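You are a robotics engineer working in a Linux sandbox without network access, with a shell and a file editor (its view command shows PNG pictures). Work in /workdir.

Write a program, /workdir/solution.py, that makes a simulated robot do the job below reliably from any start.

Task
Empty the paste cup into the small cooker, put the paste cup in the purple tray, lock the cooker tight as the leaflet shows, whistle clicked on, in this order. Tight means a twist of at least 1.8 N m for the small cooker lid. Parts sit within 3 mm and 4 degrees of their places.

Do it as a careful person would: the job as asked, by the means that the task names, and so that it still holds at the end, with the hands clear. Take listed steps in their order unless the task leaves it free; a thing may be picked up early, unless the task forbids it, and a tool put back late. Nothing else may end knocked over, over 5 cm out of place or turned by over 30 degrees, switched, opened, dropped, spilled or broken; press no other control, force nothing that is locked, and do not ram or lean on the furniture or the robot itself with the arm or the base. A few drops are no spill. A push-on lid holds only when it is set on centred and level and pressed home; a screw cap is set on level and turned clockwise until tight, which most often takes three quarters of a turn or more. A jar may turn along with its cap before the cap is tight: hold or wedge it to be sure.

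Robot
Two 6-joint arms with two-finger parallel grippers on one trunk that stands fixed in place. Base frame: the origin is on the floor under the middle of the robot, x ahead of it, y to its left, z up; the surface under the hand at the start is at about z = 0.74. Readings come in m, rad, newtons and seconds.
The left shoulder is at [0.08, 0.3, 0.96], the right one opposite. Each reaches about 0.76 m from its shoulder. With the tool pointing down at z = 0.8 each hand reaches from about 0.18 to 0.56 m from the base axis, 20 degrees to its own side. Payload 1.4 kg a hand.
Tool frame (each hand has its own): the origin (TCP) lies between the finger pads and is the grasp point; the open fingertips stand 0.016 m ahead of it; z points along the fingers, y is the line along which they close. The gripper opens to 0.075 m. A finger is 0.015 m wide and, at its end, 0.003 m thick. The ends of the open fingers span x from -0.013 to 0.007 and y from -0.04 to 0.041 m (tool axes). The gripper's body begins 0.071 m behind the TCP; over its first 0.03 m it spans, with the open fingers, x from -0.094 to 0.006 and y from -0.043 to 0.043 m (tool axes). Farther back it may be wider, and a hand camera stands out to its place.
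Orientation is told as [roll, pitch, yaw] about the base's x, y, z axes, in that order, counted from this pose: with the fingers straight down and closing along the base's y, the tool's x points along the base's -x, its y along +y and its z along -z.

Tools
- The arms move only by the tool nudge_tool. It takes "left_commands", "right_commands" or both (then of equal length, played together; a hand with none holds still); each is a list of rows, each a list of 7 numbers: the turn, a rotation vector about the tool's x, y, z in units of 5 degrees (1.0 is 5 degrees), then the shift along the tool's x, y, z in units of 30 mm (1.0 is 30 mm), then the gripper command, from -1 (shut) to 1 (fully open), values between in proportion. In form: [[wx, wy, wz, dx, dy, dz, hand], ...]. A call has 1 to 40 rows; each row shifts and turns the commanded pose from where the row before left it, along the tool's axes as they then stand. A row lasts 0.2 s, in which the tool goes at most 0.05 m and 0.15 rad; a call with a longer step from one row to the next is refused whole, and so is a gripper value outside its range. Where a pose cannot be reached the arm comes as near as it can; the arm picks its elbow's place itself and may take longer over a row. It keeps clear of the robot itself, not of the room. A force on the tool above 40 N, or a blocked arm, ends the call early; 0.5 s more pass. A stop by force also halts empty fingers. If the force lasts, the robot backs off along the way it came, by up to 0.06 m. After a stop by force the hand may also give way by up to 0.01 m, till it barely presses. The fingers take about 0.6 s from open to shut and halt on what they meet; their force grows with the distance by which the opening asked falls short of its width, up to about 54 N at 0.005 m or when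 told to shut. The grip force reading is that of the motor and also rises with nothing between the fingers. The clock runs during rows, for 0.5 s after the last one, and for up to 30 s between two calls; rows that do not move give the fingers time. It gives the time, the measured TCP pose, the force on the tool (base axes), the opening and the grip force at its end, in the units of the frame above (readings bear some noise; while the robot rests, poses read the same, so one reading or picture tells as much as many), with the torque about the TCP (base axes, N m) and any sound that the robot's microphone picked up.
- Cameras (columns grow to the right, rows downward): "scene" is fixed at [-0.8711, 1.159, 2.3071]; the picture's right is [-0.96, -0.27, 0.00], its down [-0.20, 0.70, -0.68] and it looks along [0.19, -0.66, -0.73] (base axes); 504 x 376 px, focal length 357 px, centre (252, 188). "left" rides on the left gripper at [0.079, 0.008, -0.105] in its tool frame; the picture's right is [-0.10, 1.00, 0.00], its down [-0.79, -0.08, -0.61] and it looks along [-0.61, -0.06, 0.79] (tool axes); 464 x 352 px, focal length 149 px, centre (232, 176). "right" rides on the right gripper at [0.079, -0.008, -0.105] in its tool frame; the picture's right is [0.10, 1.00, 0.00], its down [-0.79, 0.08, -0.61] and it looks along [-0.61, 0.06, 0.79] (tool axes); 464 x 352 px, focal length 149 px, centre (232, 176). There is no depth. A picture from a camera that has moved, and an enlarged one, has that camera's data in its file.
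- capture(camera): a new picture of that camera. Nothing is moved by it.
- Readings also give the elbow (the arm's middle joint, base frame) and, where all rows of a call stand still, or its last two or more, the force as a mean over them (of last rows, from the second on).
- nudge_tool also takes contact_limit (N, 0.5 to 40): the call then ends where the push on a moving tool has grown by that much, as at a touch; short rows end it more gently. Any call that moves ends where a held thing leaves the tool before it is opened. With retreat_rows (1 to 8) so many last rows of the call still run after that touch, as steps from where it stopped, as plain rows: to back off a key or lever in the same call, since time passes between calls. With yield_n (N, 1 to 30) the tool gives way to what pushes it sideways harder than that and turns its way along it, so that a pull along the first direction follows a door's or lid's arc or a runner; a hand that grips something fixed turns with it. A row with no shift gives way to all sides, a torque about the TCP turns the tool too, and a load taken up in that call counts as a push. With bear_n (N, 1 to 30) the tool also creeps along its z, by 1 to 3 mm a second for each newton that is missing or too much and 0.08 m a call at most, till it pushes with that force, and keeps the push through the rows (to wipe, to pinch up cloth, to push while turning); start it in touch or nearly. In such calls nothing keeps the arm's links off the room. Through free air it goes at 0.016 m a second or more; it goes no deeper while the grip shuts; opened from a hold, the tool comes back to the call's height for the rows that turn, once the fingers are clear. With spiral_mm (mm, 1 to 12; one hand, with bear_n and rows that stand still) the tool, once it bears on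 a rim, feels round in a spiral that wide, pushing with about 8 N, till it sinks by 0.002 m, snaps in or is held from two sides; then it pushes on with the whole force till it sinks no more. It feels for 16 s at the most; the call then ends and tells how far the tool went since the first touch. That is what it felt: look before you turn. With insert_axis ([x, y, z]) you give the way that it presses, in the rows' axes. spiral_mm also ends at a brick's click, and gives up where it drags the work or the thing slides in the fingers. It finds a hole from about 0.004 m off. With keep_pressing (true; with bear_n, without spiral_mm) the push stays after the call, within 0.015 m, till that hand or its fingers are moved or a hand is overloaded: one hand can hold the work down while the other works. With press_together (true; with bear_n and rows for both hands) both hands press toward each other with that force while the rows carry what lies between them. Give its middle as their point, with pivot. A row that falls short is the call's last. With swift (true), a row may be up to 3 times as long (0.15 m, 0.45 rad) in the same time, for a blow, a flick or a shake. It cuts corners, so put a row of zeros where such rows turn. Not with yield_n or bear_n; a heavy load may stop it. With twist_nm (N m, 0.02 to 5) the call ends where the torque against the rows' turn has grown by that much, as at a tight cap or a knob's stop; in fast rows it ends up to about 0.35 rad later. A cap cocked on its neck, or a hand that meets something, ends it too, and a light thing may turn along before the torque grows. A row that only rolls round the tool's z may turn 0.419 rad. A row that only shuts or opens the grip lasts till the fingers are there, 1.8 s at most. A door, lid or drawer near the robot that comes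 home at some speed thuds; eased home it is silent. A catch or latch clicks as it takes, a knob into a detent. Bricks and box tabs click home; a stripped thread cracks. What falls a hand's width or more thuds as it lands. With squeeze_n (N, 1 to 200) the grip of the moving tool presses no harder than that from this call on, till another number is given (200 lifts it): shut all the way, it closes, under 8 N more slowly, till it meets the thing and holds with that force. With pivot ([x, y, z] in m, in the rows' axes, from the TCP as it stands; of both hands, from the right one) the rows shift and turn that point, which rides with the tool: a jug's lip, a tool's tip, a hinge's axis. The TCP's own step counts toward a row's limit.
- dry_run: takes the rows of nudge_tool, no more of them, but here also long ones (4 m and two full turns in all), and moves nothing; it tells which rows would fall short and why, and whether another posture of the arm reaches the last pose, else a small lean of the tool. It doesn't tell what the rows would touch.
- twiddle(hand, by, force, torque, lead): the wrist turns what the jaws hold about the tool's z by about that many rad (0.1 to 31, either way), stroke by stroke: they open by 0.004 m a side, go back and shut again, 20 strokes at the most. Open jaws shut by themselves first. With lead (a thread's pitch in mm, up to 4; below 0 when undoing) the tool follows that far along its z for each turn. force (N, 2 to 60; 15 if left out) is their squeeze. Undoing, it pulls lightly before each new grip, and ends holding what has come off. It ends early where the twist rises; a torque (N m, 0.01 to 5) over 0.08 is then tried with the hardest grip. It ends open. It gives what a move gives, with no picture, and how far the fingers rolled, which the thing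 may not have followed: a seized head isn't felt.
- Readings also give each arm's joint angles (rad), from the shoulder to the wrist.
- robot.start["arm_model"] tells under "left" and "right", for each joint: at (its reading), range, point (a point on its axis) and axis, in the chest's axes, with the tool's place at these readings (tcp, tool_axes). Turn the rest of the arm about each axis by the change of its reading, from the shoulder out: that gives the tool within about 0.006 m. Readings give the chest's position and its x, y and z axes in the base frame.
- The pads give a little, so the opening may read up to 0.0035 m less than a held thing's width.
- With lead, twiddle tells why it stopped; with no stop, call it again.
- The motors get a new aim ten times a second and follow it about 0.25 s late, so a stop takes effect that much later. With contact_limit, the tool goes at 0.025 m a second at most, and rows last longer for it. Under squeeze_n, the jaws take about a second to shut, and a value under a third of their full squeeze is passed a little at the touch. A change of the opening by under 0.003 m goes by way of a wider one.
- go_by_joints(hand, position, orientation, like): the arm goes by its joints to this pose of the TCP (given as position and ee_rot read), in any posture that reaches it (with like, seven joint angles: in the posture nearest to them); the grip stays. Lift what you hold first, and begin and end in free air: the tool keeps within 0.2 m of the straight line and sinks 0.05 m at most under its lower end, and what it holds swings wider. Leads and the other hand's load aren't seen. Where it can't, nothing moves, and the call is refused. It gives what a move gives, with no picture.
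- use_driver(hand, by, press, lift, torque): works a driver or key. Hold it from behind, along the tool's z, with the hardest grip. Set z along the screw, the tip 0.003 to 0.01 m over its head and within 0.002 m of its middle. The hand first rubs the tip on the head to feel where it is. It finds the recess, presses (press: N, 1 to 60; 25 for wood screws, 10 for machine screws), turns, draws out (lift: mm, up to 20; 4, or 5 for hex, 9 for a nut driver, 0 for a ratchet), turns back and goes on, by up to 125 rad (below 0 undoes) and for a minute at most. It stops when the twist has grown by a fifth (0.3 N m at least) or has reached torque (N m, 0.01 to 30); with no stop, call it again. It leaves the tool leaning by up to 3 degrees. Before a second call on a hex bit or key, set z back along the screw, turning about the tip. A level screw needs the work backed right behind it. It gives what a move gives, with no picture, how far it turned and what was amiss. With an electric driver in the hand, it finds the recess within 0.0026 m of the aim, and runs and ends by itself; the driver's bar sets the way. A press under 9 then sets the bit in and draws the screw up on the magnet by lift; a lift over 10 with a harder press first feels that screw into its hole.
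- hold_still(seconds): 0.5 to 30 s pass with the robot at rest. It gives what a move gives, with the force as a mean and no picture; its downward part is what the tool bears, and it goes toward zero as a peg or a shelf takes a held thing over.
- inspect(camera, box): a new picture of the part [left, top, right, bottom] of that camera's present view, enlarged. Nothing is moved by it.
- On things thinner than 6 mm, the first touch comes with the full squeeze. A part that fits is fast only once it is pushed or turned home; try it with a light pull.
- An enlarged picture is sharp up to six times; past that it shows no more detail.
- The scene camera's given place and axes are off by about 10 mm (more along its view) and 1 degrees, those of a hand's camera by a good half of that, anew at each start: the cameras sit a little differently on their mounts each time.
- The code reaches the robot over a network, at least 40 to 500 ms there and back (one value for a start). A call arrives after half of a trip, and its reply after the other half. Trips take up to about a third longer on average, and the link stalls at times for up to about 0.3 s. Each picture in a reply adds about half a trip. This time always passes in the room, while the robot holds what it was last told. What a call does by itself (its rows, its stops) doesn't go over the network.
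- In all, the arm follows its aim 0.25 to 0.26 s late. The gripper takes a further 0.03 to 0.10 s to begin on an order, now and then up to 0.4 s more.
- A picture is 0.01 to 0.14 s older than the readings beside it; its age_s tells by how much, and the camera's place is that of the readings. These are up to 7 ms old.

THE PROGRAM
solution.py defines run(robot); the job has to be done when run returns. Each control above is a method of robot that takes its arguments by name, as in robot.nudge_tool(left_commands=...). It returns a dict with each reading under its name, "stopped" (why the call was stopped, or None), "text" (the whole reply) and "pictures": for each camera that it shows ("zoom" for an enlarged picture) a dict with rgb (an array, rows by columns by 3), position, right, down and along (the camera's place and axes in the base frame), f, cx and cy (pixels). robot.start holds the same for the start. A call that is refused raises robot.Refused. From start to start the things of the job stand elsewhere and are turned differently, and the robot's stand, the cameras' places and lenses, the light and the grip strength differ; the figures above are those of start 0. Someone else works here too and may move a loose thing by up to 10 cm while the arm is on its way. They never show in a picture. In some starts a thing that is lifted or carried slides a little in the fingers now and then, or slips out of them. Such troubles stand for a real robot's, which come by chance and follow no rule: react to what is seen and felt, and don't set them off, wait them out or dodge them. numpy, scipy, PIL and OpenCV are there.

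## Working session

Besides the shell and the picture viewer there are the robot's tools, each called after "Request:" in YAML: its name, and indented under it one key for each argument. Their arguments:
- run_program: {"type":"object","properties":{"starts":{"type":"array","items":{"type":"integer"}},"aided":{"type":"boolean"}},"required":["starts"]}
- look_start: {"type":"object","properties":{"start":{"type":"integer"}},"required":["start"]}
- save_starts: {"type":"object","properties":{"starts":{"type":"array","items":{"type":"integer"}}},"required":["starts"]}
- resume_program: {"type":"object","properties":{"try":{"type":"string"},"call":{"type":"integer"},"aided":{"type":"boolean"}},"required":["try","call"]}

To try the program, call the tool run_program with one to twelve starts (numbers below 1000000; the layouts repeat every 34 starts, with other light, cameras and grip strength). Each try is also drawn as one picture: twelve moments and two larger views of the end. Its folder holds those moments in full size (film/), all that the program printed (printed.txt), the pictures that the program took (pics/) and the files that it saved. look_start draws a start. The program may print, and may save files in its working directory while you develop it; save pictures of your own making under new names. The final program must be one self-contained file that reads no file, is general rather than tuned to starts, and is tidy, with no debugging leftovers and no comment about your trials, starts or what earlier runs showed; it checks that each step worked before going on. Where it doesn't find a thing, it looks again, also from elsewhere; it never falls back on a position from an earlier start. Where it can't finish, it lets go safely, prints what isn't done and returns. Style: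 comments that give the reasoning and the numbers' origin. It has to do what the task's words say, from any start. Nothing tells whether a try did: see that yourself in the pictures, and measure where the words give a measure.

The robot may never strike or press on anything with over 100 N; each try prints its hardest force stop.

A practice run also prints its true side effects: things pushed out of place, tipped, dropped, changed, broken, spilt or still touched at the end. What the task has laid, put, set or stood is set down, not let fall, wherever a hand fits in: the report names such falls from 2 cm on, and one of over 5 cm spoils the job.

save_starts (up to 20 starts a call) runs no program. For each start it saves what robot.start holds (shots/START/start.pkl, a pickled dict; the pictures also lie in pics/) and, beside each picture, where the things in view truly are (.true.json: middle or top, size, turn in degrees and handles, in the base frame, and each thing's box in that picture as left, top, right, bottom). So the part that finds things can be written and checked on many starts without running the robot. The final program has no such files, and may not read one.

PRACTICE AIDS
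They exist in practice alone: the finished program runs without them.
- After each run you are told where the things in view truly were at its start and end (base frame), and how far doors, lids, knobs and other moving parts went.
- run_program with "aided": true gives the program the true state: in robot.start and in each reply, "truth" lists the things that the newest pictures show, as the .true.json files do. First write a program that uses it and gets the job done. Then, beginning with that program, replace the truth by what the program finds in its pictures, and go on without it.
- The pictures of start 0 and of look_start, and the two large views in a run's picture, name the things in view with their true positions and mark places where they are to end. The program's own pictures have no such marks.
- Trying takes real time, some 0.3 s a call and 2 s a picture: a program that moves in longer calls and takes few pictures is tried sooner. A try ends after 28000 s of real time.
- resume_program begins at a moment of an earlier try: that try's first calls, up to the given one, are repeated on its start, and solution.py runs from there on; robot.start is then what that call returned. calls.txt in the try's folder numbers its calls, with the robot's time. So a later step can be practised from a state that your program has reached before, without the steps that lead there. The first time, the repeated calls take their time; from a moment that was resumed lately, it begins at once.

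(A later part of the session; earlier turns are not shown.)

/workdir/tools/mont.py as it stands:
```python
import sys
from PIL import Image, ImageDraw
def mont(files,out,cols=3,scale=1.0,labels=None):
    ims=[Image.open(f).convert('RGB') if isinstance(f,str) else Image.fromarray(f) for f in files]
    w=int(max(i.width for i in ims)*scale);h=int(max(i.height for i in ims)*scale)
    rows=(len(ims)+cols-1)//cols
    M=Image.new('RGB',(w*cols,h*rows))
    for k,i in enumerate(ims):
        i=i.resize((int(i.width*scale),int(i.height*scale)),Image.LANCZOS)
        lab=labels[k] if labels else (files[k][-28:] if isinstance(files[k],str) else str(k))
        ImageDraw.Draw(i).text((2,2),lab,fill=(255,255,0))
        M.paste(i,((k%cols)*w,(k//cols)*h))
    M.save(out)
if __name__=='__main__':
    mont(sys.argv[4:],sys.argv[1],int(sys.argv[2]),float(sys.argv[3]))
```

```bash
cd /workdir && cat src/40_vision.py | head -c 29500
```

```text
# -------------------------------------------------------------------- vision

class Picture:
    """A hand camera's picture, its colour features, and the parts of it that the arms cover."""

    def __init__(self, data, arm, arms):
        self.arm, self.focal, self.centre = arm, data["f"], np.array([data["cx"], data["cy"]])
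        self.angles = arm.q - arm.offset
        rgb = data["rgb"].astype(np.float32)
        self.size = np.array(rgb.shape[1::-1])
        self.colour = cv2.GaussianBlur(rgb / 255, (0, 0), 0.7)
        # Log ratios of the channels do not change with brightness; the added 12 calms the noise in the dark.
        # Wood has red/blue near e^0.8 and red/green near e^0.45; a colour cast moves these by about 0.1.
        red, green, blue = np.moveaxis(np.log(cv2.GaussianBlur(rgb, (0, 0), 0.8) + 12), -1, 0)
        greenish, bright = green - (red + blue) / 2, np.maximum(np.maximum(red, green), blue)
        grey = np.clip((0.5 - np.hypot(red - blue, 1.7 * greenish)) / 0.35, 0, 1)
        yellow = (greenish - 0.1) / 0.2
        self.features = np.clip(np.dstack([
            grey, (blue - green - 0.08) / 0.25, yellow, np.maximum(grey, yellow), (red - green - 0.6) / 0.3,
            (5.3 - bright) / 1.3, grey * (bright - 4.5) / 0.5, np.maximum(grey, (4.6 - bright) / 0.6), 0 * grey]), 0, 1)
        self.free = np.full(rgb.shape[:2], np.inf, np.float32)  # the depth up to which each pixel's view is free
        for each in arms:
            for part in arm_parts(each, each.q, each.width)[:4 if each is arm else None]:
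                self.cover(part, 0.002 if each is arm else 0.008)

    def cover(self, part, margin):
        corners = np.array(list(itertools.product((-0.75, 0.75), repeat=3)))
        points = (part[:, None, :3] + (part[:, None, 3:] + margin) * corners).reshape(-1, 3)
        pixels, depth = self.project(invert(self.arm.camera()), points)
        if (depth > 0.02).sum() > 2:
            hull = cv2.convexHull(pixels[depth > 0.02].astype(np.int32))
            covered = cv2.fillConvexPoly(np.zeros(self.free.shape, np.uint8), hull, 1) > 0
            self.free[covered] = np.minimum(self.free[covered], depth.min())

    def project(self, view, points):
        """Pixels and depths of points; `view` is their frame as seen from the camera."""
        points = place(view, points)
        depth = points[..., 2]
        return self.centre + self.focal * points[..., :2] / np.maximum(depth, 0.005)[..., None], depth

    def index(self, pixels):
        column, row = np.moveaxis(np.clip(pixels, 0, self.size - 1).astype(int), -1, 0)
        return row, column

    def shows(self, pixels, depth):
        inside = ((pixels > 2) & (pixels < self.size - 2)).all(-1)
        return inside & (depth > 0.02) & (depth < self.free[self.index(pixels)])

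    def feature(self, pixels, which):
        return self.features[(*self.index(pixels), np.asarray(which, int))]

    def spot_score(self, view, spots, least=0.55):
        """How well the colours fit a thing at each of many places; zero where less than a share of it shows."""
        score, enough = 0, True
        for which, points, weight in spots:
            pixels, depth = self.project(view, points)
            shown = self.shows(pixels, depth)
            score = score + weight * (self.feature(pixels, which) * shown).sum(-1) / np.maximum(shown.sum(-1), 1)
            enough = enough & (shown.mean(-1) > least)
        return score * enough

    def contrast(self, view, rows, wide=1.0):
        """How much more of its feature lies inside each edge point than outside it."""
        step = rows[:, 3:6] * rows[:, 10:] * wide
        inner, outer = (self.project(view, rows[:, :3] + way * step)[0] for way in (-1, 1))
        change = length(self.colour[self.index(inner)] - self.colour[self.index(outer)])
        return self.feature(inner, rows[:, 9]) - self.feature(outer, rows[:, 9]) + np.minimum(change, 0.25)

    def find_edges(self, view, rows, reach, count):
        """The clearest edges that cross the outline's normals within `reach` pixels.

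        Gives the outline's pixels and normals, and for each edge its offset and a quality from 0 to 1.
        """
        pixels, _ = self.project(view, rows[:, :3])
        outward, along = (self.project(view, rows[:, :3] + 1e-4 * rows[:, k:k + 3])[0] - pixels for k in (3, 6))
        along = unit(along)
        normal = along[:, ::-1] * [1, -1]
        normal *= np.sign((normal * outward).sum(1))[:, None]
        way = np.arange(-reach - 2, reach + 2.01, 0.5)
        line = pixels[:, None] + way[:, None] * normal[:, None]
        # Three lines side by side calm the grain and blur the edges that run askew.
        colour = np.mean([cv2.remap(self.colour, (line + side * along[:, None] - 0.5).astype(np.float32), None,
                                    cv2.INTER_LINEAR, borderMode=cv2.BORDER_REPLICATE) for side in (-1.5, 0, 1.5)], 0)
        slope = length(colour[:, 2:] - colour[:, :-2])
        before, here, after = slope[:, 2:-4], slope[:, 3:-3], slope[:, 4:-2]
        feature = self.feature(line, rows[:, 9:10])
        likely = np.clip(0.35 + 0.25 * (rows[:, 9:10] == ANY) + 2 * (feature[:, :-8] - feature[:, 8:]), 0.1, 1)
        quality = np.minimum(np.sqrt(here / 0.06), 1) * likely * (here >= np.maximum(before, after)) * (here > 0.015)
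        offset = way[4:-4] + 0.25 * (before - after) / np.minimum(before - 2 * here + after, -1e-9)
        best = np.argsort(-quality, axis=1)[:, :count]
        return pixels, normal, *(np.take_along_axis(values, best, 1) for values in (offset, quality))

    def slopes(self, view, rows, normal):
        """How many pixels each outline point goes along its normal for small moves of the thing."""
        pixels, _ = self.project(view @ small_move(1e-6 * np.eye(7, 6)), rows[:, :3])
        return ((pixels[:6] - pixels[6]) * normal).sum(-1).T / 1e-6

    def noise(self, view, rows):
        """The expected miss of each outline point in pixels: edges are good to 0.3 px, and shapes to 0.3 mm."""
        return np.hypot(0.3, 0.0003 * self.focal / self.project(view, rows[:, :3])[1])


def nearest(offset, quality, guess, width):
    """For guessed offsets of the outline points: the edge that suits each best, and how well it does."""
    suits = quality * np.exp(-0.5 * ((offset - guess[..., None]) / width[:, None])**2)
    return offset[np.arange(len(offset)), suits.argmax(-1)], suits.max(-1)


def adjoint(pose):
    """Turns a small move in the pose's own axes into spin and velocity at the base origin."""
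    axes = pose[:3, :3]
    return np.hstack([screws(axes.T, origin(pose)), np.vstack([0 * axes, axes])])


def spread(tilt, yaw, sideways, height):
    """A pose's standard deviations, from degrees and mm."""
    return np.array([tilt * DEG, tilt * DEG, yaw * DEG, sideways / 1000, sideways / 1000, height / 1000])


def slip(swing, slide, firm=0.3):
    """Standard deviations in tool axes for a held thing, which mostly swings (degrees) and slides (mm) on the pads."""
    return np.r_[np.array([firm, 1, firm]) * swing * DEG, np.array([1, firm / 2, 1]) * slide / 1000]


DRIFT = 0.15 * DEG  # of a joint's error over a move of one rad, as the cameras measure it
EVIDENCE = 60.0  # the log likelihood of an outline that lies on clear edges all round
DOUBT = 5.0  # and what must be gained before a thing is believed to have shifted


class World:
    """What is known of the things and of the arms' errors: one Kalman filter.

    The motors' readings are off by degrees, but the things have known sizes and stand on a level table.
    So each picture tells both where a thing is and how the camera, and with it the hand, truly stands.
    """

    def __init__(self, motors):
        self.robot, self.arms = motors.robot, motors.arms
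        self.things = make_things()
        self.tray, self.pot, self.lid, self.cup, self.gasket, self.whistle, self.posts, self.leaflet = self.things
        keys = [*self.things, *itertools.product(self.arms, ("joints", "foot", "mount"))]
        self.slot = {key: slice(6 * i, 6 * i + 6) for i, key in enumerate(keys)}
        self.cov = np.zeros((6 * len(keys), 6 * len(keys)))
        self.random = np.random.default_rng(0)
        self.lenses = motors.robot.start["pictures"]
        self.area = None  # corners of a part of the table that is known to be there
        for arm in self.arms:
            # The stated errors: 2 to 6 degrees for the hand, mostly from the wrist; about 5 mm and 0.5 degrees
            # for its camera. Yet the fingertips start only some millimetres off, so the errors cancel there.
            both = np.r_[self.slot[arm, "joints"], self.slot[arm, "foot"]]
            alone = np.r_[np.array([0.4, 1.0, 0.7, 3.2, 1.5, 3.0]) * DEG, spread(0.8, 0, 15, 8) + 1e-6]
            tip = (adjoint(invert(arm.tool())) @ self.motion(arm))[3:, both]
            self.cov[np.ix_(both, both)] = np.linalg.inv(np.diag(alone**-2) + tip.T @ tip / 0.0035**2)
            self.loosen((arm, "mount"), spread(0.4, 0.4, 3.5, 6))

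    def held(self, arm):
        return next((thing for thing in self.things if thing.parent is arm), None)

    def loosen(self, key, deviation):
        """Add to the uncertainty of a part of the state; a thing's is given in base axes, or if held in the tool's."""
        root = np.diag(deviation)
        if isinstance(key, Thing):
            root = adjoint(invert(key.pose if key.holder() else attitude(key.world()))) @ root
            root[2] *= key.turns  # a round thing's spin neither shows nor matters
        self.cov[self.slot[key], self.slot[key]] += root @ root.T

    def put(self, thing, pose, deviation, parent=None):
        """Start a thing's estimate anew at a pose in the base frame."""
        thing.parent, thing.pose = parent, np.eye(4)
        thing.pose = invert(thing.world()) @ pose
        self.cov[self.slot[thing]] = self.cov[:, self.slot[thing]] = 0
        self.loosen(thing, deviation)

    def couple(self, pose, angle):
        """The lid is on, at a pose and some angle short of locked. It now places the pot, which it mostly hides."""
        self.put(self.lid, upright(*origin(pose)[:2], TABLE + LID_SEAT, heading(pose)), spread(0.3, 3, 4, 0.5))
        self.put(self.pot, self.lid.pose @ upright(0, 0, -LID_SEAT, -angle), spread(0, 3, 0.3, 0.3), self.lid)

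    def motion(self, body):
        """How an arm's tool or a thing moves with each number of the state."""
        motion = np.zeros((6, len(self.cov)))
        if isinstance(body, Arm):
            motion[:, self.slot[body, "joints"]] = body.screws()
            motion[:, self.slot[body, "foot"]] = adjoint(body.foot)
        elif body is not None:
            motion = self.motion(body.parent)
            if body in self.slot:
                motion[:, self.slot[body]] = adjoint(body.world())
        return motion

    def view_motion(self, arm, thing):
        """How a thing moves before a camera with each number of the state, in the thing's own axes."""
        camera = self.motion(arm)
        camera[:, self.slot[arm, "mount"]] = adjoint(arm.camera())
        return adjoint(invert(thing.world())) @ (self.motion(thing) - camera)

    def view_cov(self, arm, thing):
        motion = self.view_motion(arm, thing)
        return motion @ self.cov @ motion.T

    def state(self):
        return [(arm.offset, arm.foot, arm.mount) for arm in self.arms], [thing.pose for thing in self.things]

    def set_state(self, state, change=None):
        change = np.zeros(len(self.cov)) if change is None else change
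        for arm, (offset, foot, mount) in zip(self.arms, state[0]):
            offset = offset + change[self.slot[arm, "joints"]]
            arm.q, arm.offset = arm.q + offset - arm.offset, offset
            arm.foot = foot @ small_move(change[self.slot[arm, "foot"]])
            arm.mount = mount @ small_move(change[self.slot[arm, "mount"]])
        for thing, pose in zip(self.things, state[1]):
            thing.pose = None if pose is None else pose @ small_move(change[self.slot[thing]])

    def visible(self, picture, thing, pose):
        """The outline rows of a thing at a pose that nothing hides, and their share of all rows."""
        eye = origin(picture.arm.camera())
        rows = thing.outline(place(invert(pose), eye[None])[0])
        if thing.parent is self.lid and thing is self.pot:
            rows = rows[rows[:, 2] < LID_SEAT]
        pixels, depth = picture.project(invert(picture.arm.camera()) @ pose, rows[:, :3])
        shown = picture.shows(pixels, depth)
        points = place(pose, rows[:, :3])
        towards = (eye - points) / length(eye - points)[:, None]
        rays = points[:, None] + towards[:, None] * np.r_[0.006:0.06:0.004, 0.06:0.2:0.008][:, None]
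        front = ((eye - rays) * towards[:, None]).sum(-1) > 0
        for other in self.things if thing.solids else ():
            if other.pose is not None and other.edges and other is not self.tray:
                gap = other.distance(place(invert(pose if other is thing else other.world()), rays))
                shown &= ~(front & (gap < (-0.002 if other is thing else 0.001))).any(1)
        return rows[shown], shown.mean()

    def match(self, picture, thing, pose, cov):
        """Search near a pose for the one whose outline lies on edges best. Gives it and its log likelihood."""
        values, axes = np.linalg.eigh(cov)
        scale, best = axes * np.sqrt(np.maximum(values, 0)), np.zeros(6)  # moves count in units of the expected error
        for scatter in (1.2, 0.3):
            moved = pose @ small_move(scale @ best)
            rows, share = self.visible(picture, thing, moved)
            if share < 0.2:
                return pose, 0.0
            view, rows = invert(picture.arm.camera()) @ moved, rows[::1 + len(rows) // 150]
            noise, normal = picture.noise(view, rows), picture.find_edges(view, rows, 1, 1)[1]
            slopes = picture.slopes(view, rows, normal) @ scale
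            reach = min(2.5 * scatter * length(slopes).max() + 3 * noise.max(), 60)
            offset, quality = picture.find_edges(view, rows, reach, 8)[2:]
            offset = offset + (slopes @ best)[:, None]
            # Many random starts are drawn onto the nearest edges, and the worse half is dropped each time.
            tries = best + scatter * np.insert(self.random.normal(size=(511, 6)), 0, 0, axis=0)
            for count, wide in zip((128, 64, 32, 16, 8, 4, 2, 1), (5, 4, 3, 3, 2, 2, 1.6, 1.6)):
                width = wide * noise + 0.02 * (wide - 1.6) * reach
                target, suits = nearest(offset, quality, tries @ slopes.T, width)
                scores = EVIDENCE * suits.mean(1) - length(tries)**2 / 2
                keep = np.argsort(-scores)[:count]
                pull = slopes.T * (EVIDENCE / len(rows) * suits[keep] / width**2)[:, None]
                tries = np.linalg.solve(np.eye(6) + pull @ slopes, pull @ target[keep, :, None])[..., 0]
            best = tries[0]
        return pose @ small_move(scale @ best), scores.max()

    def fit(self, picture, thing, pose, least):
        """Update the filter from the edges along a thing's outline at `pose`.

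        Gives the share of the outline that fits; or zero, and changes nothing, if that share, or its
        product with the contrast, is below the `least`.
        """
        arm, state, change = picture.arm, self.state(), np.zeros(len(self.cov))
        rows, _ = self.visible(picture, thing, pose)
        view = invert(arm.camera()) @ pose
        if len(rows) < 14:
            return 0.0
        noise = picture.noise(view, rows)
        for _ in range(3):
            pixels, normal, offset, quality = picture.find_edges(view, rows, 5 * noise.max(), 4)
            offset, suits = nearest(offset, quality, 0 * noise, 2 * noise)
            pixels = pixels + offset[:, None] * normal
            # Neighbouring points err alike, so a thing counts as 30 points at most, and all of its edges
            # may lie a little too far out together.
            weight = suits / noise**2 * min(1, 30 / len(rows))
            weights = np.diag(weight) - np.outer(weight, weight) / (weight.sum() + 1 / noise.mean()**2)
            for _ in range(2):
                view = invert(arm.camera()) @ thing.world()
                misses = ((pixels - picture.project(view, rows[:, :3])[0]) * normal).sum(1)
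                slopes = picture.slopes(view, rows, normal) @ self.view_motion(arm, thing)
                gain = np.linalg.solve(np.eye(len(change)) + self.cov @ slopes.T @ weights @ slopes, self.cov)
                change = gain @ slopes.T @ weights @ (misses + slopes @ change)
                self.set_state(state, change)
            view = invert(arm.camera()) @ thing.world()
        # Body and handle must each fit, else a thing that was turned would pass for unchanged.
        support, contrast = (suits > 0.05) & (abs(offset) < 2.5 * noise), picture.contrast(view, rows)
        far = (length(rows[:, :2]) > 0.095) & thing.turns
        fits = all(support[part].mean() > least[0] and support[part].mean() * contrast[part].mean() > least[1]
                   for part in (far, ~far) if part.sum() > 10)
        surprise = change @ np.linalg.pinv(self.cov, hermitian=True, rcond=1e-12) @ change
        self.note = [(round(support[part].mean(), 2), round(contrast[part].mean(), 2)) for part in (~far, far) if part.sum() > 10], round(surprise)  #DEV
        if not fits or surprise > 40:  # six free numbers should give about 6
            self.set_state(state)
            return 0.0
        self.cov = (gain + gain.T) / 2
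        return support.mean()

    def shoot(self, arm, box=None):
        reply = self.robot.capture(camera=arm.name) if box is None else self.robot.inspect(camera=arm.name, box=box)
        for each in self.arms:
            # The errors change somewhat with the posture, and a joint that has moved may lie elsewhere in its play.
            drift = DRIFT * np.sqrt(min(each.travel.max(), 1.5))
            self.loosen((each, "joints"), np.hypot(drift, 0.7 * np.minimum(each.travel, PLAY)))
            each.travel = np.zeros(6)
        return Picture(next(iter(reply["pictures"].values())), arm, self.arms)

    def calibrate(self, arm):
        """Measure the camera's mount from the outline of the open fingers."""
        picture, fingers = self.shoot(arm, [116, 120, 348, 296]), make_fingers(arm)
        picture.free[:] = np.inf
        pose, _ = self.match(picture, fingers, fingers.world(), self.view_cov(arm, fingers))
        return self.fit(picture, fingers, pose, (0.42, 0.08))

    def frame(self, arm, things):
        """The part of a camera's view that holds some things, enlarged four times at the most."""
        lens = self.lenses[arm.name]
        points = np.vstack([place(invert(arm.camera()) @ thing.world(), thing.skin) for thing in things])
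        pixels = [lens["cx"], lens["cy"]] + lens["f"] * points[:, :2] / np.maximum(points[:, 2:], 0.03)
        size = np.array(lens["rgb"].shape[1::-1])
        low, high = np.clip([pixels.min(0) - 14, pixels.max(0) + 14], 0, size)
        half = size * np.clip(((high - low) / size).max(), 0.25, 1) / 2
        middle = np.clip((low + high) / 2, half, size - half)
        return [int(corner) for corner in (*(middle - half), *(middle + half))]

    def track(self, picture, thing, slacks, elsewhere=()):
        """Measure a thing close to where it is believed to be, allowing it each of some ever larger shifts.

        The largest is also tried from some poses `elsewhere`. A shift is believed only if the outline then fits better.
        """
        cov, here, options = self.cov, thing.world(), []
        for rank, start in enumerate([here] * len(slacks) + list(elsewhere)):
            self.cov, rank = cov.copy(), min(rank, len(slacks))
            self.loosen(thing, slacks[min(rank, len(slacks) - 1)])
            pose, score = self.match(picture, thing, start, self.view_cov(picture.arm, thing))
            options.append((score - DOUBT * rank, pose, self.cov, start, rank))
        self.scores = [round(option[0] + DOUBT * option[4]) for option in options]  #DEV
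        before, (_, pose, self.cov, start, rank) = thing.pose, max(options, key=lambda option: option[0])
        thing.pose = before @ invert(here) @ start
        if self.fit(picture, thing, pose, (0.42 if rank < 2 else 0.62, 0.08)):
            return True
        thing.pose, self.cov = before, cov
        return False

    def in_tray(self, points):
        local = (points - origin(self.tray.world())) @ self.tray.world()[:3, :2]
        return (abs(local) < TRAY_HALF).all(-1)

    def floor(self, points):
        """The height of what lies under some points: the table, the tray's floor or the cooker."""
        height = np.full(points.shape[:-1], TABLE)
        if self.tray.pose is not None:
            height += TRAY_FLOOR * self.in_tray(points)
        if self.pot.pose is not None:
            out = length((points - origin(self.pot.world()))[..., :2])
            height += np.interp(out, COOKER_RADII, SHUT_TOP if self.pot.parent is self.lid else OPEN_TOP)
        return height

    def place_leaflet(self, pictures):
        """Put the leaflet where its colours fit best in several pictures, since glare may mislead in any one."""
        feet = shift(np.arange(0.3, 0.9, 0.01)[:, None], np.arange(-0.6, 0.6, 0.015), TABLE).reshape(-1, 4, 4)
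        views = [invert(each.arm.tool(each.angles + each.arm.offset) @ each.arm.mount) @ feet for each in pictures]
        score = sum(each.spot_score(view, self.leaflet.spots, 0.15) for each, view in zip(pictures, views))
        self.leaflet.pose = feet[score.argmax()]
        self.scores = score.max() / len(pictures), score[length(origin(feet - self.leaflet.pose)) > 0.1].max() / len(pictures)  #DEV

    def candidates(self, picture, thing, stances, spots):
        """The few places and stances at which the colours fit a thing best; close to its last place, if it has one."""
        camera, xs, ys = picture.arm.camera(), np.arange(0.15, 0.85, 0.006), np.arange(-0.8, 0.75, 0.006)
        feet, eye = shift(xs[:, None], ys, TABLE), origin(camera)
        if thing.side:
            feet[..., 2, 3] = self.floor(origin(feet))
        # Seen more than about 50 degrees off the vertical, things are too flat to tell apart.
        near = length(origin(feet @ stances[0]) - eye) < 1.6 * (eye[2] - TABLE)
        if thing.pose is not None:
            near &= length(origin(feet - thing.world())[..., :2]) < 0.25
        views, each = invert(camera) @ feet[near], np.zeros((len(stances), *near.shape), np.float32)
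        for scores, stance in zip(each, stances):
            scores[near] = picture.spot_score(views @ stance, spots)
        scores, found = each.max(0), []
        peaks = np.argwhere((scores == cv2.dilate(scores, np.ones((11, 11)))) & (scores > 0.2))
        for i, j in sorted(peaks, key=lambda peak: -scores[tuple(peak)])[:8]:
            stance = stances[each[:, i, j].argmax()]
            # The leaflet's drawings can look like the things, so what is seen against it does not count.
            top = origin(feet[i, j] @ stance @ shift(z=0 if thing.turns else thing.skin[:, 2].max()))
            sight = eye + (top - eye) * np.linspace(0.5, (eye[2] - TABLE) / (eye[2] - top[2]), 30)[:, None]
            if self.leaflet.distance(place(invert(self.leaflet.pose), sight)).min() > 0.002:
                found.append((scores[i, j], feet[i, j], stance))
        return [(foot, stance) for score, foot, stance in found[:3] if score > found[0][0] - 0.25]

    def tumbled(self, picture, thing):
        """The few poses at which a flat thing that has fallen fits best.

        It lies within some 10 cm of where it was, turned little but tilted any way, and rests on what is under
        it. Random poses are improved by ever smaller random steps, and the worse of them are dropped each time.
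        """
        last, camera = thing.lost if thing.pose is None else thing.world(), invert(picture.arm.camera())
        rows, skin = thing.outline(UP + 0.01)[::4], thing.skin[::2]
        steps = np.array([0.05, 0.05, 0.5, 0.5, 0.3 * thing.turns])  # m along x and y, rad about x, y and z
        tries = np.tile([*origin(last)[:2], 0, 0, heading(last)], (1500, 1))
        for scatter, keep in zip((1, 0.25, 0.15, 0.1, 0.06, 0.04, 0.02), (250, 120, 60, 40, 20, 20, 20)):
            tries = tries[:, None] + scatter * steps * np.insert(self.random.normal(size=(len(tries), 29, 5)), 0, 0, 1)
            x, y, roll, pitch, yaw = np.moveaxis(tries, -1, 0)
            poses = shift(x, y) @ turn(0, roll) @ turn(1, pitch) @ turn(2, yaw)
            points = place(poses, skin)
            poses[..., 2, 3] = (self.floor(points) - points[..., 2]).max(-1)
            # With marks to go by, a faint edge counts as much as a clear one, and at first from farther off.
            views, wide, most = camera @ poses, *((min(1 + 4 * scatter, 2), 0.4) if thing.marks else (1, 1.25))
            edges = np.clip(picture.contrast(views, rows, wide), 0, most)
            scores = (edges * picture.shows(*picture.project(views, rows[:, :3]))).mean(-1)
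            scores += picture.spot_score(views, thing.marks)
            kept = np.argsort(-scores.max(1))[:keep]
            tries, poses = (each[kept, scores[kept].argmax(1)] for each in (tries, poses))
        found = []
        self.top = scores.max()  #DEV
        for pose in poses:
            if all(length(place(pose - better, thing.skin * thing.turns)).max() > 0.015 for better in found):
                found.append(pose)
        return found[:4]

    def guesses(self, picture, thing):
        """Rough poses of a thing in a picture, each with how far it may be from resting just so."""
        height = GASKET_REST * (thing is self.gasket) + LID_SEAT * (thing is self.pot.parent)
        # All else stands level on its floor, but the gasket may be on its posts, off them, or askew.
        play = spread(1.5, 0, 0, 6) if thing is self.gasket else spread(0.2, 0, 0, 0.3)
        level = self.candidates(picture, thing, shift(z=[height]), thing.spots)
        found = [(foot @ stance, play) for foot, stance in level]
        if thing.turns:
            found = [(self.best_heading(picture, thing, pose), play) for pose, play in found]
        if thing.handled and thing.side:
            # The colours tell its heading poorly, and it may rest on its body or tip toward its top.
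            for foot, stance in self.candidates(picture, thing, thing.stances, thing.side):
                found += [(foot @ turn(2, yaw * DEG) @ stance, spread(5, 12, 4, 2)) for yaw in (0, 35, -35, 180)]
        elif thing.handled:
            found += [(pose, spread(5, 0, 0, 9)) for pose in self.tumbled(picture, thing)]
        if thing.handled and thing is self.whistle:  # it may have dropped onto the pin of the locked lid
            found.append((self.lid.world() @ shift(z=WHISTLE_SEAT + 0.002), spread(2, 0, 0, 2)))
        return found

    def best_heading(self, picture, thing, pose):
        camera, turned = picture.arm.camera(), pose @ turn(2, np.arange(0, 360, 4) * DEG)
        outlines = [thing.outline(origin(eye)) for eye in invert(turned) @ camera]
        return turned[np.argmax([
            picture.contrast(view, rows, 1.5) @ picture.shows(*picture.project(view, rows[:, :3]))
            for view, rows in zip(invert(camera) @ turned, outlines)])]

    def detect(self, picture, thing):
        """Search the whole picture for a thing and start its estimate anew. Most of it has to show."""
        before, found = (thing.pose, thing.parent, self.cov.copy()), []
        for guess, play in self.guesses(picture, thing):
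            self.put(thing, guess, np.zeros(6))
            axes = adjoint(attitude(guess))
            cov = axes @ self.view_cov(picture.arm, thing) @ axes.T
            cov[3:5], cov[:, 3:5] = 0, 0  # the search has already taken up the camera's sideways error
            cov += np.diag((play + spread(0, 4, 12 if thing is self.tray else 7, 0))**2)
            pose, evidence = self.match(picture, thing, guess, axes.T @ cov @ axes)
            rows, share = self.visible(picture, thing, pose)
            if share > 0.2:
                view = invert(picture.arm.camera()) @ pose
                contrast = picture.contrast(view, rows).mean()
                marks = picture.spot_score(view, thing.marks) * thing.handled
                found.append((contrast + evidence / EVIDENCE + 2 * marks, contrast, marks, pose, guess, play))
        self.scores = [(f[0] - f[1] - 2 * f[2], f[1], f[2], round(lean(f[4]) / DEG)) for f in sorted(found, key=lambda f: -f[0])[:3]]  #DEV
        _, contrast, marks, pose, guess, play = max(found, key=lambda each: each[0], default=[0] * 6)
        if contrast > (0.8 if thing is self.tray else 0.35) or marks > 0.45:
            # What the match has changed in height and tilt is the camera's error rather than the thing's.
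            rest = upright(*origin(pose)[:2], guess[2, 3], heading(pose @ invert(guess))) @ attitude(guess)
            self.put(thing, rest, play + spread(0, 10, 50, 0))
            rows, share = self.visible(picture, thing, pose)
            whole = share > 0.55 and (not thing.turns or (rows[:, 0] > 0.095).sum() > 14)
            # The best of a whole picture fits by chance to some degree, so a new find must fit well or show its marks.
            if whole and self.fit(picture, thing, pose, (0.42, 
```

```bash
cd /workdir && cat src/40_vision.py | tail -c +29400; sed -n 95,202p runs/046_start206/calls.txt | cut -c1-150
```

```text
find must fit well or show its marks.
            if whole and self.fit(picture, thing, pose, (0.42, 0.08) if marks > 0.45 else (0.62, 0.22)):
                thing.fallen |= bool(lean(rest) > 15 * DEG or thing.handled and rest[2, 3] > TABLE + 0.05)
                return True
        thing.pose, thing.parent, self.cov = before
        return False

    def find(self, picture, thing):
        """Measure a thing if it is as it was or has shifted a little; else, if it should show, search for it."""
        if thing.pose is None:
            return self.detect(picture, thing)
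        if thing.holder():  # a tall thing can slide down a long way and still hang in the fingers
            lower = shift(z=-np.arange(0.012, 0.5 * thing.size, 0.012)) @ thing.world() if thing.side else ()
            return self.track(picture, thing, [slip(0.7, 0.3), slip(4, 3), slip(12, 9)], lower)
        share = self.visible(picture, thing, thing.world())[1]
        if share < 0.2:
            return False
        if thing.parent is self.lid:  # the pot can only turn under it, and the whistle sits on its axis
            turned = self.lid.world() @ upright(0, 0, -LID_SEAT, np.arange(-40, 11, 10) * DEG) if thing.turns else ()
            return self.track(picture, thing, [spread(0, 0.5, 0, 0), spread(0, 6, 0, 0)], turned)
        slacks = [spread(0, 0.3, 0.4, 0), spread(0.5, 4, 5, 0.5)][:1 + (share > 0.45)]
        return self.track(picture, thing, slacks) or share > 0.45 and self.detect(picture, thing)
95 188.5 s inspect
96 190.4 s nudge_tool
97 190.4 s inspect
98 191.9 s nudge_tool
99 192.9 s nudge_tool
100 193.0 s inspect
101 194.1 s nudge_tool
102 194.2 s inspect
103 196.5 s nudge_tool
104 196.5 s inspect
105 198.9 s nudge_tool
106 198.9 s inspect
107 200.7 s nudge_tool
108 200.7 s inspect
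109 203.9 s nudge_tool
110 205.2 s nudge_tool
111 207.2 s nudge_tool
112 207.3 s inspect
113 210.8 s nudge_tool
114 216.4 s nudge_tool
115 220.3 s nudge_tool
116 222.9 s nudge_tool
117 223.9 s nudge_tool
118 224.8 s nudge_tool
119 226.8 s nudge_tool
120 226.9 s dry_run
121 227.8 s nudge_tool
122 227.9 s dry_run
123 228.8 s nudge_tool
124 228.9 s dry_run
125 229.9 s nudge_tool
126 229.9 s dry_run
127 230.9 s nudge_tool
128 231.0 s dry_run
129 231.9 s nudge_tool
130 232.0 s dry_run
131 232.9 s nudge_tool
132 233.0 s dry_run
133 233.9 s nudge_tool
134 234.0 s dry_run
135 235.0 s nudge_tool
136 235.0 s dry_run
137 236.0 s nudge_tool
138 236.0 s dry_run
139 237.0 s nudge_tool
140 239.5 s nudge_tool
141 241.6 s nudge_tool
142 244.0 s nudge_tool
143 247.0 s nudge_tool
144 247.0 s capture
145 252.9 s nudge_tool
146 255.9 s nudge_tool
147 255.9 s capture
148 258.4 s nudge_tool
149 258.5 s inspect
150 260.5 s nudge_tool
151 261.9 s nudge_tool
152 264.5 s nudge_tool
153 264.6 s inspect
154 268.6 s nudge_tool
155 273.0 s nudge_tool
156 273.1 s capture
157 273.4 s inspect
158 275.6 s nudge_tool
159 276.6 s nudge_tool
160 276.7 s inspect
161 276.9 s inspect
162 277.9 s nudge_tool
163 278.0 s inspect
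164 278.2 s inspect
165 280.3 s nudge_tool
166 281.9 s nudge_tool
167 283.4 s nudge_tool
168 285.0 s nudge_tool
169 286.5 s nudge_tool
170 288.3 s nudge_tool
171 288.4 s inspect
172 290.0 s nudge_tool
173 290.1 s inspect
174 290.3 s inspect
175 291.4 s nudge_tool
176 291.4 s inspect
177 291.6 s inspect
178 294.0 s nudge_tool
179 295.5 s nudge_tool
180 297.1 s nudge_tool
181 298.6 s nudge_tool
182 300.2 s nudge_tool
183 302.0 s nudge_tool
184 302.0 s inspect
185 303.7 s nudge_tool
186 303.7 s inspect
187 303.9 s inspect
188 306.0 s nudge_tool
189 307.6 s nudge_tool
190 309.1 s nudge_tool
191 310.7 s nudge_tool
192 312.3 s nudge_tool
193 313.6 s nudge_tool
194 315.6 s nudge_tool
195 320.0 s nudge_tool
196 324.2 s nudge_tool
197 324.2 s capture
198 329.9 s nudge_tool
199 329.9 s capture
200 330.3 s inspect
201 336.0 s nudge_tool
202 341.2 s nudge_tool
```

```bash
cd /workdir && P=runs/046_start206/pics && python3 tools/mont.py tmp/m.png 4 0.8 $P/107_zoom.png $P/111_zoom.png $P/114_zoom.png $P/116_zoom.png $P/118_zoom.png $P/120_zoom.png $P/123_zoom.png $P/126_zoom.png $P/128_zoom.png $P/130_zoom.png $P/132_zoom.png $P/137_zoom.png && python3 tools/mont.py tmp/m2.png 3 1 $P/172_right.png $P/186_left.png $P/190_zoom.png $P/218_zoom.png $P/230_right.png $P/232_left.png
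```

```text
(no output)
```

View /workdir/tmp/m.png

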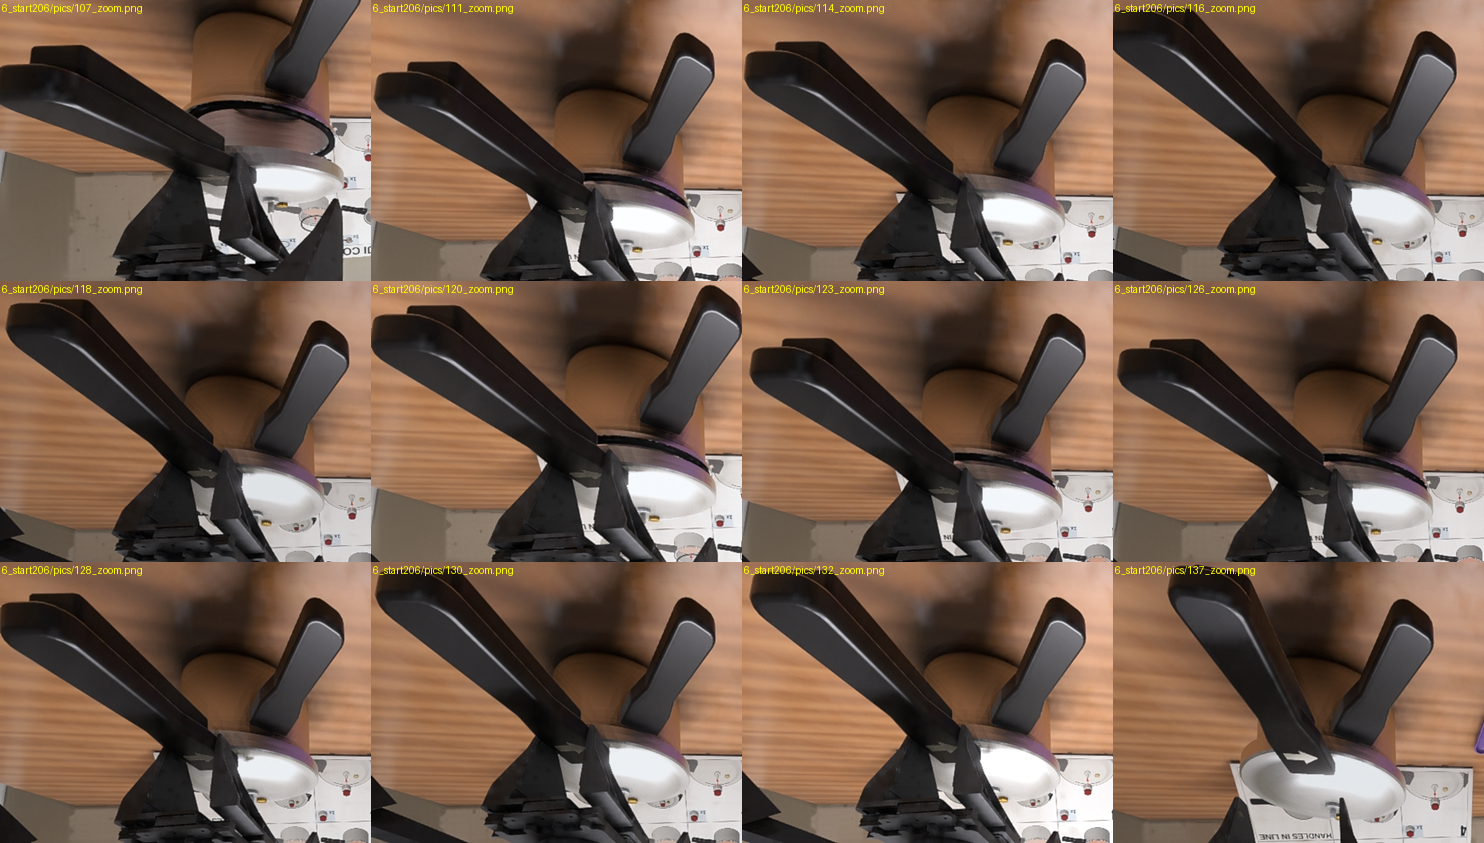

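View /workdir/tmp/m2.png

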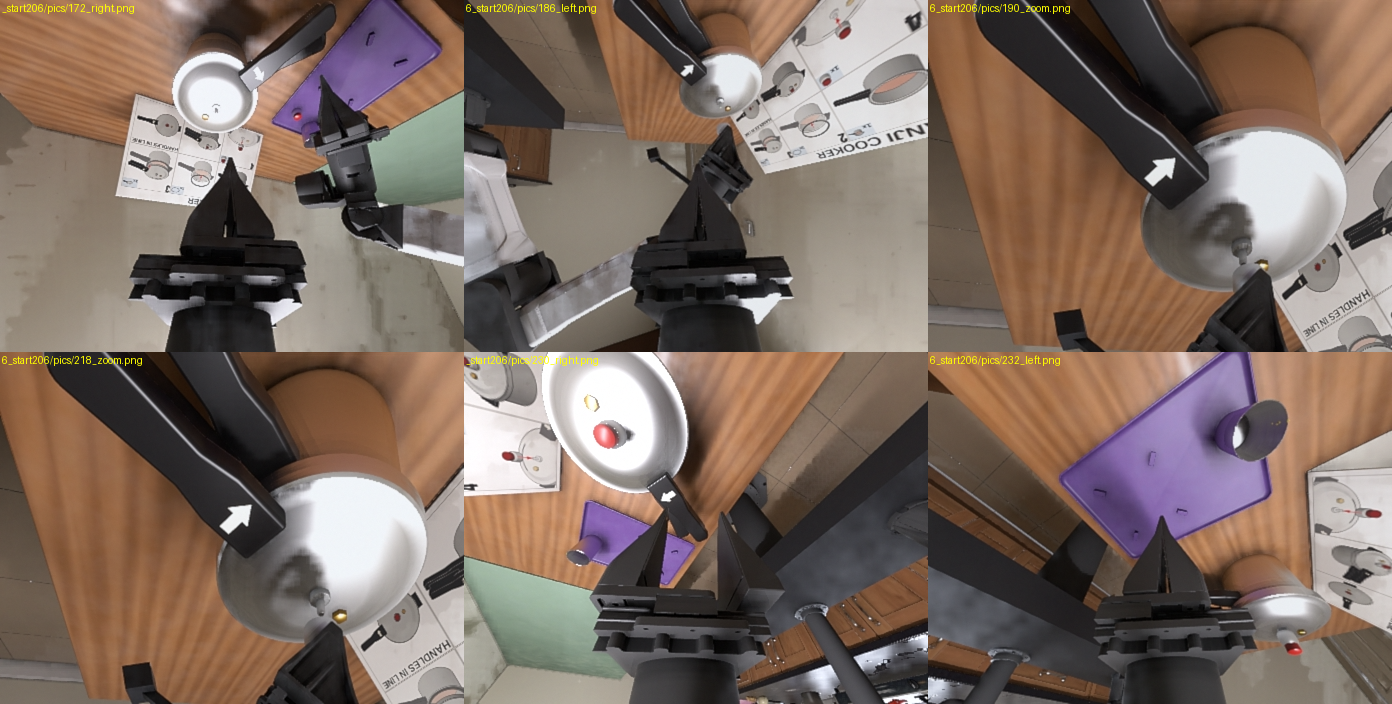

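```bash
cd /workdir && P=runs/046_start206/pics && python3 tools/mont.py tmp/m.png 2 1.7 $P/118_zoom.png $P/132_zoom.png $P/137_zoom.png $P/172_right.png; cat $P/137_zoom.json; sed -n 1,200p src/30_things.py
```

```text
{"position": [0.2302, -0.0782, 1.0072], "right": [-0.1395, 0.9901, 0.0115], "down": [0.1752, 0.0132, 0.9845], "along": [0.9746, 0.1394, -0.1752], "f": 319.1, "cx": 440.4, "cy": 378.1, "age_s": 0.016}# -------------------------------------------------------------------- things
# Each thing has its frame at the middle of its foot, with x along its handle. Sizes are the parts' own,
# measured on them.

GREY, PURPLE, YELLOW, STEEL, RED, DARK, WHITE, GLOSS, ANY = range(9)  # colour features; ANY expects nothing


def ring(radius, z, count):
    angle = (np.arange(count) + 0.5) * 2 * np.pi / count
    return vectors(radius * np.cos(angle), radius * np.sin(angle), z)


class Drum:
    """An upright cylinder, or a ring if it has a hole."""

    def __init__(self, radius, low, high, hole=-1.0):
        self.radius, self.low, self.high, self.hole = radius, low, high, hole

    def sideways(self, x, y):
        out = np.hypot(x, y)
        return np.maximum(out - self.radius, self.hole - out)

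    def distance(self, points):
        side = self.sideways(points[..., 0], points[..., 1])
        level = np.maximum(points[..., 2] - self.high, self.low - points[..., 2])
        return np.hypot(np.maximum(side, 0), np.maximum(level, 0)) + np.minimum(np.maximum(side, level), 0)

    def skin(self):
        count = int(self.radius / 0.003) + 6
        return np.vstack([ring(self.radius, z, count) for z in (self.low, self.high)])


class Block(Drum):
    """A box, given by its spans along x and y."""

    def __init__(self, xs, ys, low, high):
        self.xs, self.ys, self.low, self.high = xs, ys, low, high

    def sideways(self, x, y):
        x, y = np.maximum(self.xs[0] - x, x - self.xs[1]), np.maximum(self.ys[0] - y, y - self.ys[1])
        return np.hypot(np.maximum(x, 0), np.maximum(y, 0)) + np.minimum(np.maximum(x, y), 0)

    def skin(self):
        return np.array(list(itertools.product(np.linspace(*self.xs, 6), self.ys, (self.low, self.high))))


# An outline is a function of the eye's place in the thing's frame. It gives one row for each edge point:
# the point, the outward normal, the tangent, the feature found inside, and how far inside to test it.

def edge_rows(points, normals, tangents, feature, inset):
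    points, normals, tangents = np.broadcast_arrays(points, normals, tangents)
    return np.hstack([points, normals, tangents, np.tile([feature, inset], (len(points), 1))])


def wall(points, normals, high, feature, inset):
    """An upright wall's outline is its foot where it faces the eye, and its top where it faces away."""
    def outline(eye):
        facing = ((eye - points) * normals).sum(1) > 0
        seen = np.c_[points[:, :2], np.where(facing == (eye[2] > points[:, 2]), points[:, 2], high)]
        return edge_rows(seen, normals, np.cross([0, 0, 1], normals), feature, inset)
    return outline


def arc(radius, z, feature, inset, count=40):
    """The foot of a round wall, on the side that faces the eye."""
    def outline(eye):
        angle = np.arctan2(eye[1], eye[0]) + np.linspace(-0.9, 0.9, count) * np.arccos(min(radius / length(eye[:2]), 1))
        normals = vectors(np.cos(angle), np.sin(angle), 0)
        rows = edge_rows(radius * normals + [0, 0, z], normals, np.cross([0, 0, 1], normals), feature, inset)
        return rows if length(eye[:2]) > 0.4 * abs(eye[2] - z) + radius else rows[:0]  # hidden from above
    return outline


def circle(radius, low, high, feature, inset, count=60, hole=False):
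    return wall(ring(radius, low, count), ring(-1.0 if hole else 1.0, 0, count), high, feature, inset)


def border(corners, feature, inset, spacing=0.008):
    """A wall through corners (x, y, low, high) that run anticlockwise, and its mirror image about x."""
    corners, points, normals = np.array(corners), [], []
    for a, b in zip(corners, corners[1:]):
        count = int(length((b - a)[:2]) / spacing) + 1
        points += [a + (b - a) * (i + 0.5) / count for i in range(count)]
        normals += [np.array([b[1] - a[1], a[0] - b[0], 0]) / length((b - a)[:2])] * count
    points, normals = np.vstack([points, np.multiply(points, [1, -1, 1, 1])]), np.array(normals)
    return wall(points[:, :3], np.vstack([normals, normals * [1, -1, 1]]), points[:, 3], feature, inset)


def flanks(xs, ys, low, high, feature=ANY):
    """The two upright lines at which a wall through some points turns away from the eye."""
    corners = vectors(xs, ys, 0)
    middle = corners.mean(0)

    def outline(eye):
        rays, sight = (corners - eye)[:, :2], (middle - eye)[:2]
        angle = np.arctan2(rays @ [-sight[1], sight[0]], rays @ sight)
        points = corners[np.repeat([angle.argmin(), angle.argmax()], 5)]
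        heights = vectors(0, 0, np.tile(np.linspace(low, high, 5), 2))
        rows = edge_rows(points + heights, points - middle, [0, 0, 1], feature, 0.004)
        return rows if length(rays).min() > 0.6 * abs(eye[2] - high) else rows[:0]  # too short from above
    return outline


def silhouette(profile, feature, inset, count):
    """The outline of a convex turned shape from any side; its profile is given as corners (radius, z)."""
    corners = np.vstack([ring(radius, z, 48) for radius, z in profile])

    def outline(eye):
        rays, sight = corners - eye, corners.mean(0) - eye
        flat = rays @ null_space(sight[None]) / (rays @ sight)[:, None]
        hull = cv2.convexHull(flat.astype(np.float32), returnPoints=False)[:, 0]
        hull = np.r_[hull, hull[0]]
        way = np.r_[0, np.cumsum(length(np.diff(flat[hull], axis=0)))]
        at = np.interp((np.arange(count) + 0.5) / count * way[-1], way, np.arange(len(hull)))
        first, second = corners[hull[at.astype(int)]], corners[hull[at.astype(int) + 1]]
        points = first + (at % 1)[:, None] * (second - first)
        return edge_rows(points, points - corners.mean(0), unit(second - first), feature, inset)
    return outline


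class Thing:
    """A part with its shape for planning (`solids`), for finding (`spots`) and for measuring (`edges`).

    `spots` are (feature, points, weight) that do not depend on how it is turned. `pose` is relative to
    `parent`: an arm's tool, another thing, or None for the base frame. Once it has been `handled`, it may
    have fallen. A tall thing may then lie in one of its odd `stances` and show its `side` spots; a flat one
    may lean any way, which only its `marks` tell.
    """

    def __init__(self, name, solids, spots, edges, turns=False, weight=0.0, centre=(0, 0, 0), stances=None, side=None,
                 marks=()):
        self.name, self.solids, self.spots, self.edges, self.turns = name, solids, spots, edges, turns
        self.weight, self.centre = weight, np.array([centre], float)
        self.stances, self.side, self.marks = stances, side, marks
        self.pose = self.parent = None
        self.taken = self.lost = None  # the point of it at which the jaws have shut, and its pose when it left them
        self.hidden = self.handled = self.fallen = self.full = False
        self.skin = np.vstack([solid.skin() for solid in solids]) if solids else None
        self.size = length(self.skin).max() if solids else 0.0

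    def world(self):
        if self.parent is None:
            return self.pose
        return (self.parent.tool() if isinstance(self.parent, Arm) else self.parent.world()) @ self.pose

    def holder(self):
        return self.parent if isinstance(self.parent, Arm) else None

    def outline(self, eye):
        """All edge rows, with their normals turned square to the line of sight."""
        rows = np.vstack([edge(eye) for edge in self.edges])
        square = unit(np.cross(rows[:, 6:9], rows[:, :3] - eye))
        rows[:, 3:6] = square * np.sign((square * rows[:, 3:6]).sum(1))[:, None]
        return rows

    def distance(self, points):
        return np.min([solid.distance(points) for solid in self.solids], axis=0)


TRAY_FLOOR = 0.004
TRAY_HALF = np.array([0.11, 0.155])
GASKET_REST = 0.014  # the gasket waits on four posts, which stand crosswise in the tray
GASKET_RADIUS = 0.0765  # of the middle of its section
POT_TOP = 0.108
GASKET_SEAT = 0.105  # the ledge inside the pot's rim
LID_SEAT = 0.098  # the skirt of a seated lid reaches 10 mm below the pot's rim
PIN_TOP, WHISTLE_SEAT = 0.0485, 0.0355  # above the lid's foot
HANDLE_END = 0.2138
# The cooker as a floor for what falls on it: heights at some radii, without its lid and with it.
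COOKER_RADII, OPEN_TOP, SHUT_TOP = (0.045, 0.07, 0.087, 0.094), (0.085, 0.109, 0.109, 0), (0.122, 0.118, 0.114, 0)


def handle(low, high):
    """Solids and outlines of the long handle, which the pot and the lid have alike."""
    corners = np.array([(HANDLE_END, 0), (HANDLE_END, 0.0085), (0.2072, 0.0139), (0.14, 0.0124), (0.115, 0.0177),
                        (0.09, 0.0184)])
    ends = flanks(*np.vstack([corners, corners * [1, -1]]).T, low + 0.003, high - 0.003, GLOSS)

    def tip(eye):
        rows = ends(eye)
        return rows[rows[:, 0] > 0.2]
    root = Block((0.071, 0.125), (-0.0185, 0.0185), low, high)
    grip = Block((0.12, HANDLE_END), (-0.014, 0.014), low, high)
    return [root, grip], [border([(x, y, low, high) for x, y in corners], GLOSS, 0.005), tip]


def lying(radius, pivot, tilt):
    """A round thing on its side, at all headings about a point of its axis."""
    return turn(2, np.arange(0, 360, 20) * DEG) @ shift(-pivot, 0, radius) @ turn(1, tilt * DEG)


def back(radius, heights):
    """Points along the upper side of a thing that is `lying`."""
    across = np.array([-0.55, 0, 0.55])[:, None]
    return vectors(-radius * np.cos(across), radius * np.sin(across), heights).reshape(-1, 3)


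def halo(radius, z):
    """A level ring about a point on the axis of a thing that is `lying`."""
    return ring(radius, 0, 12)[:, ::-1] + [0, 0, z]
```

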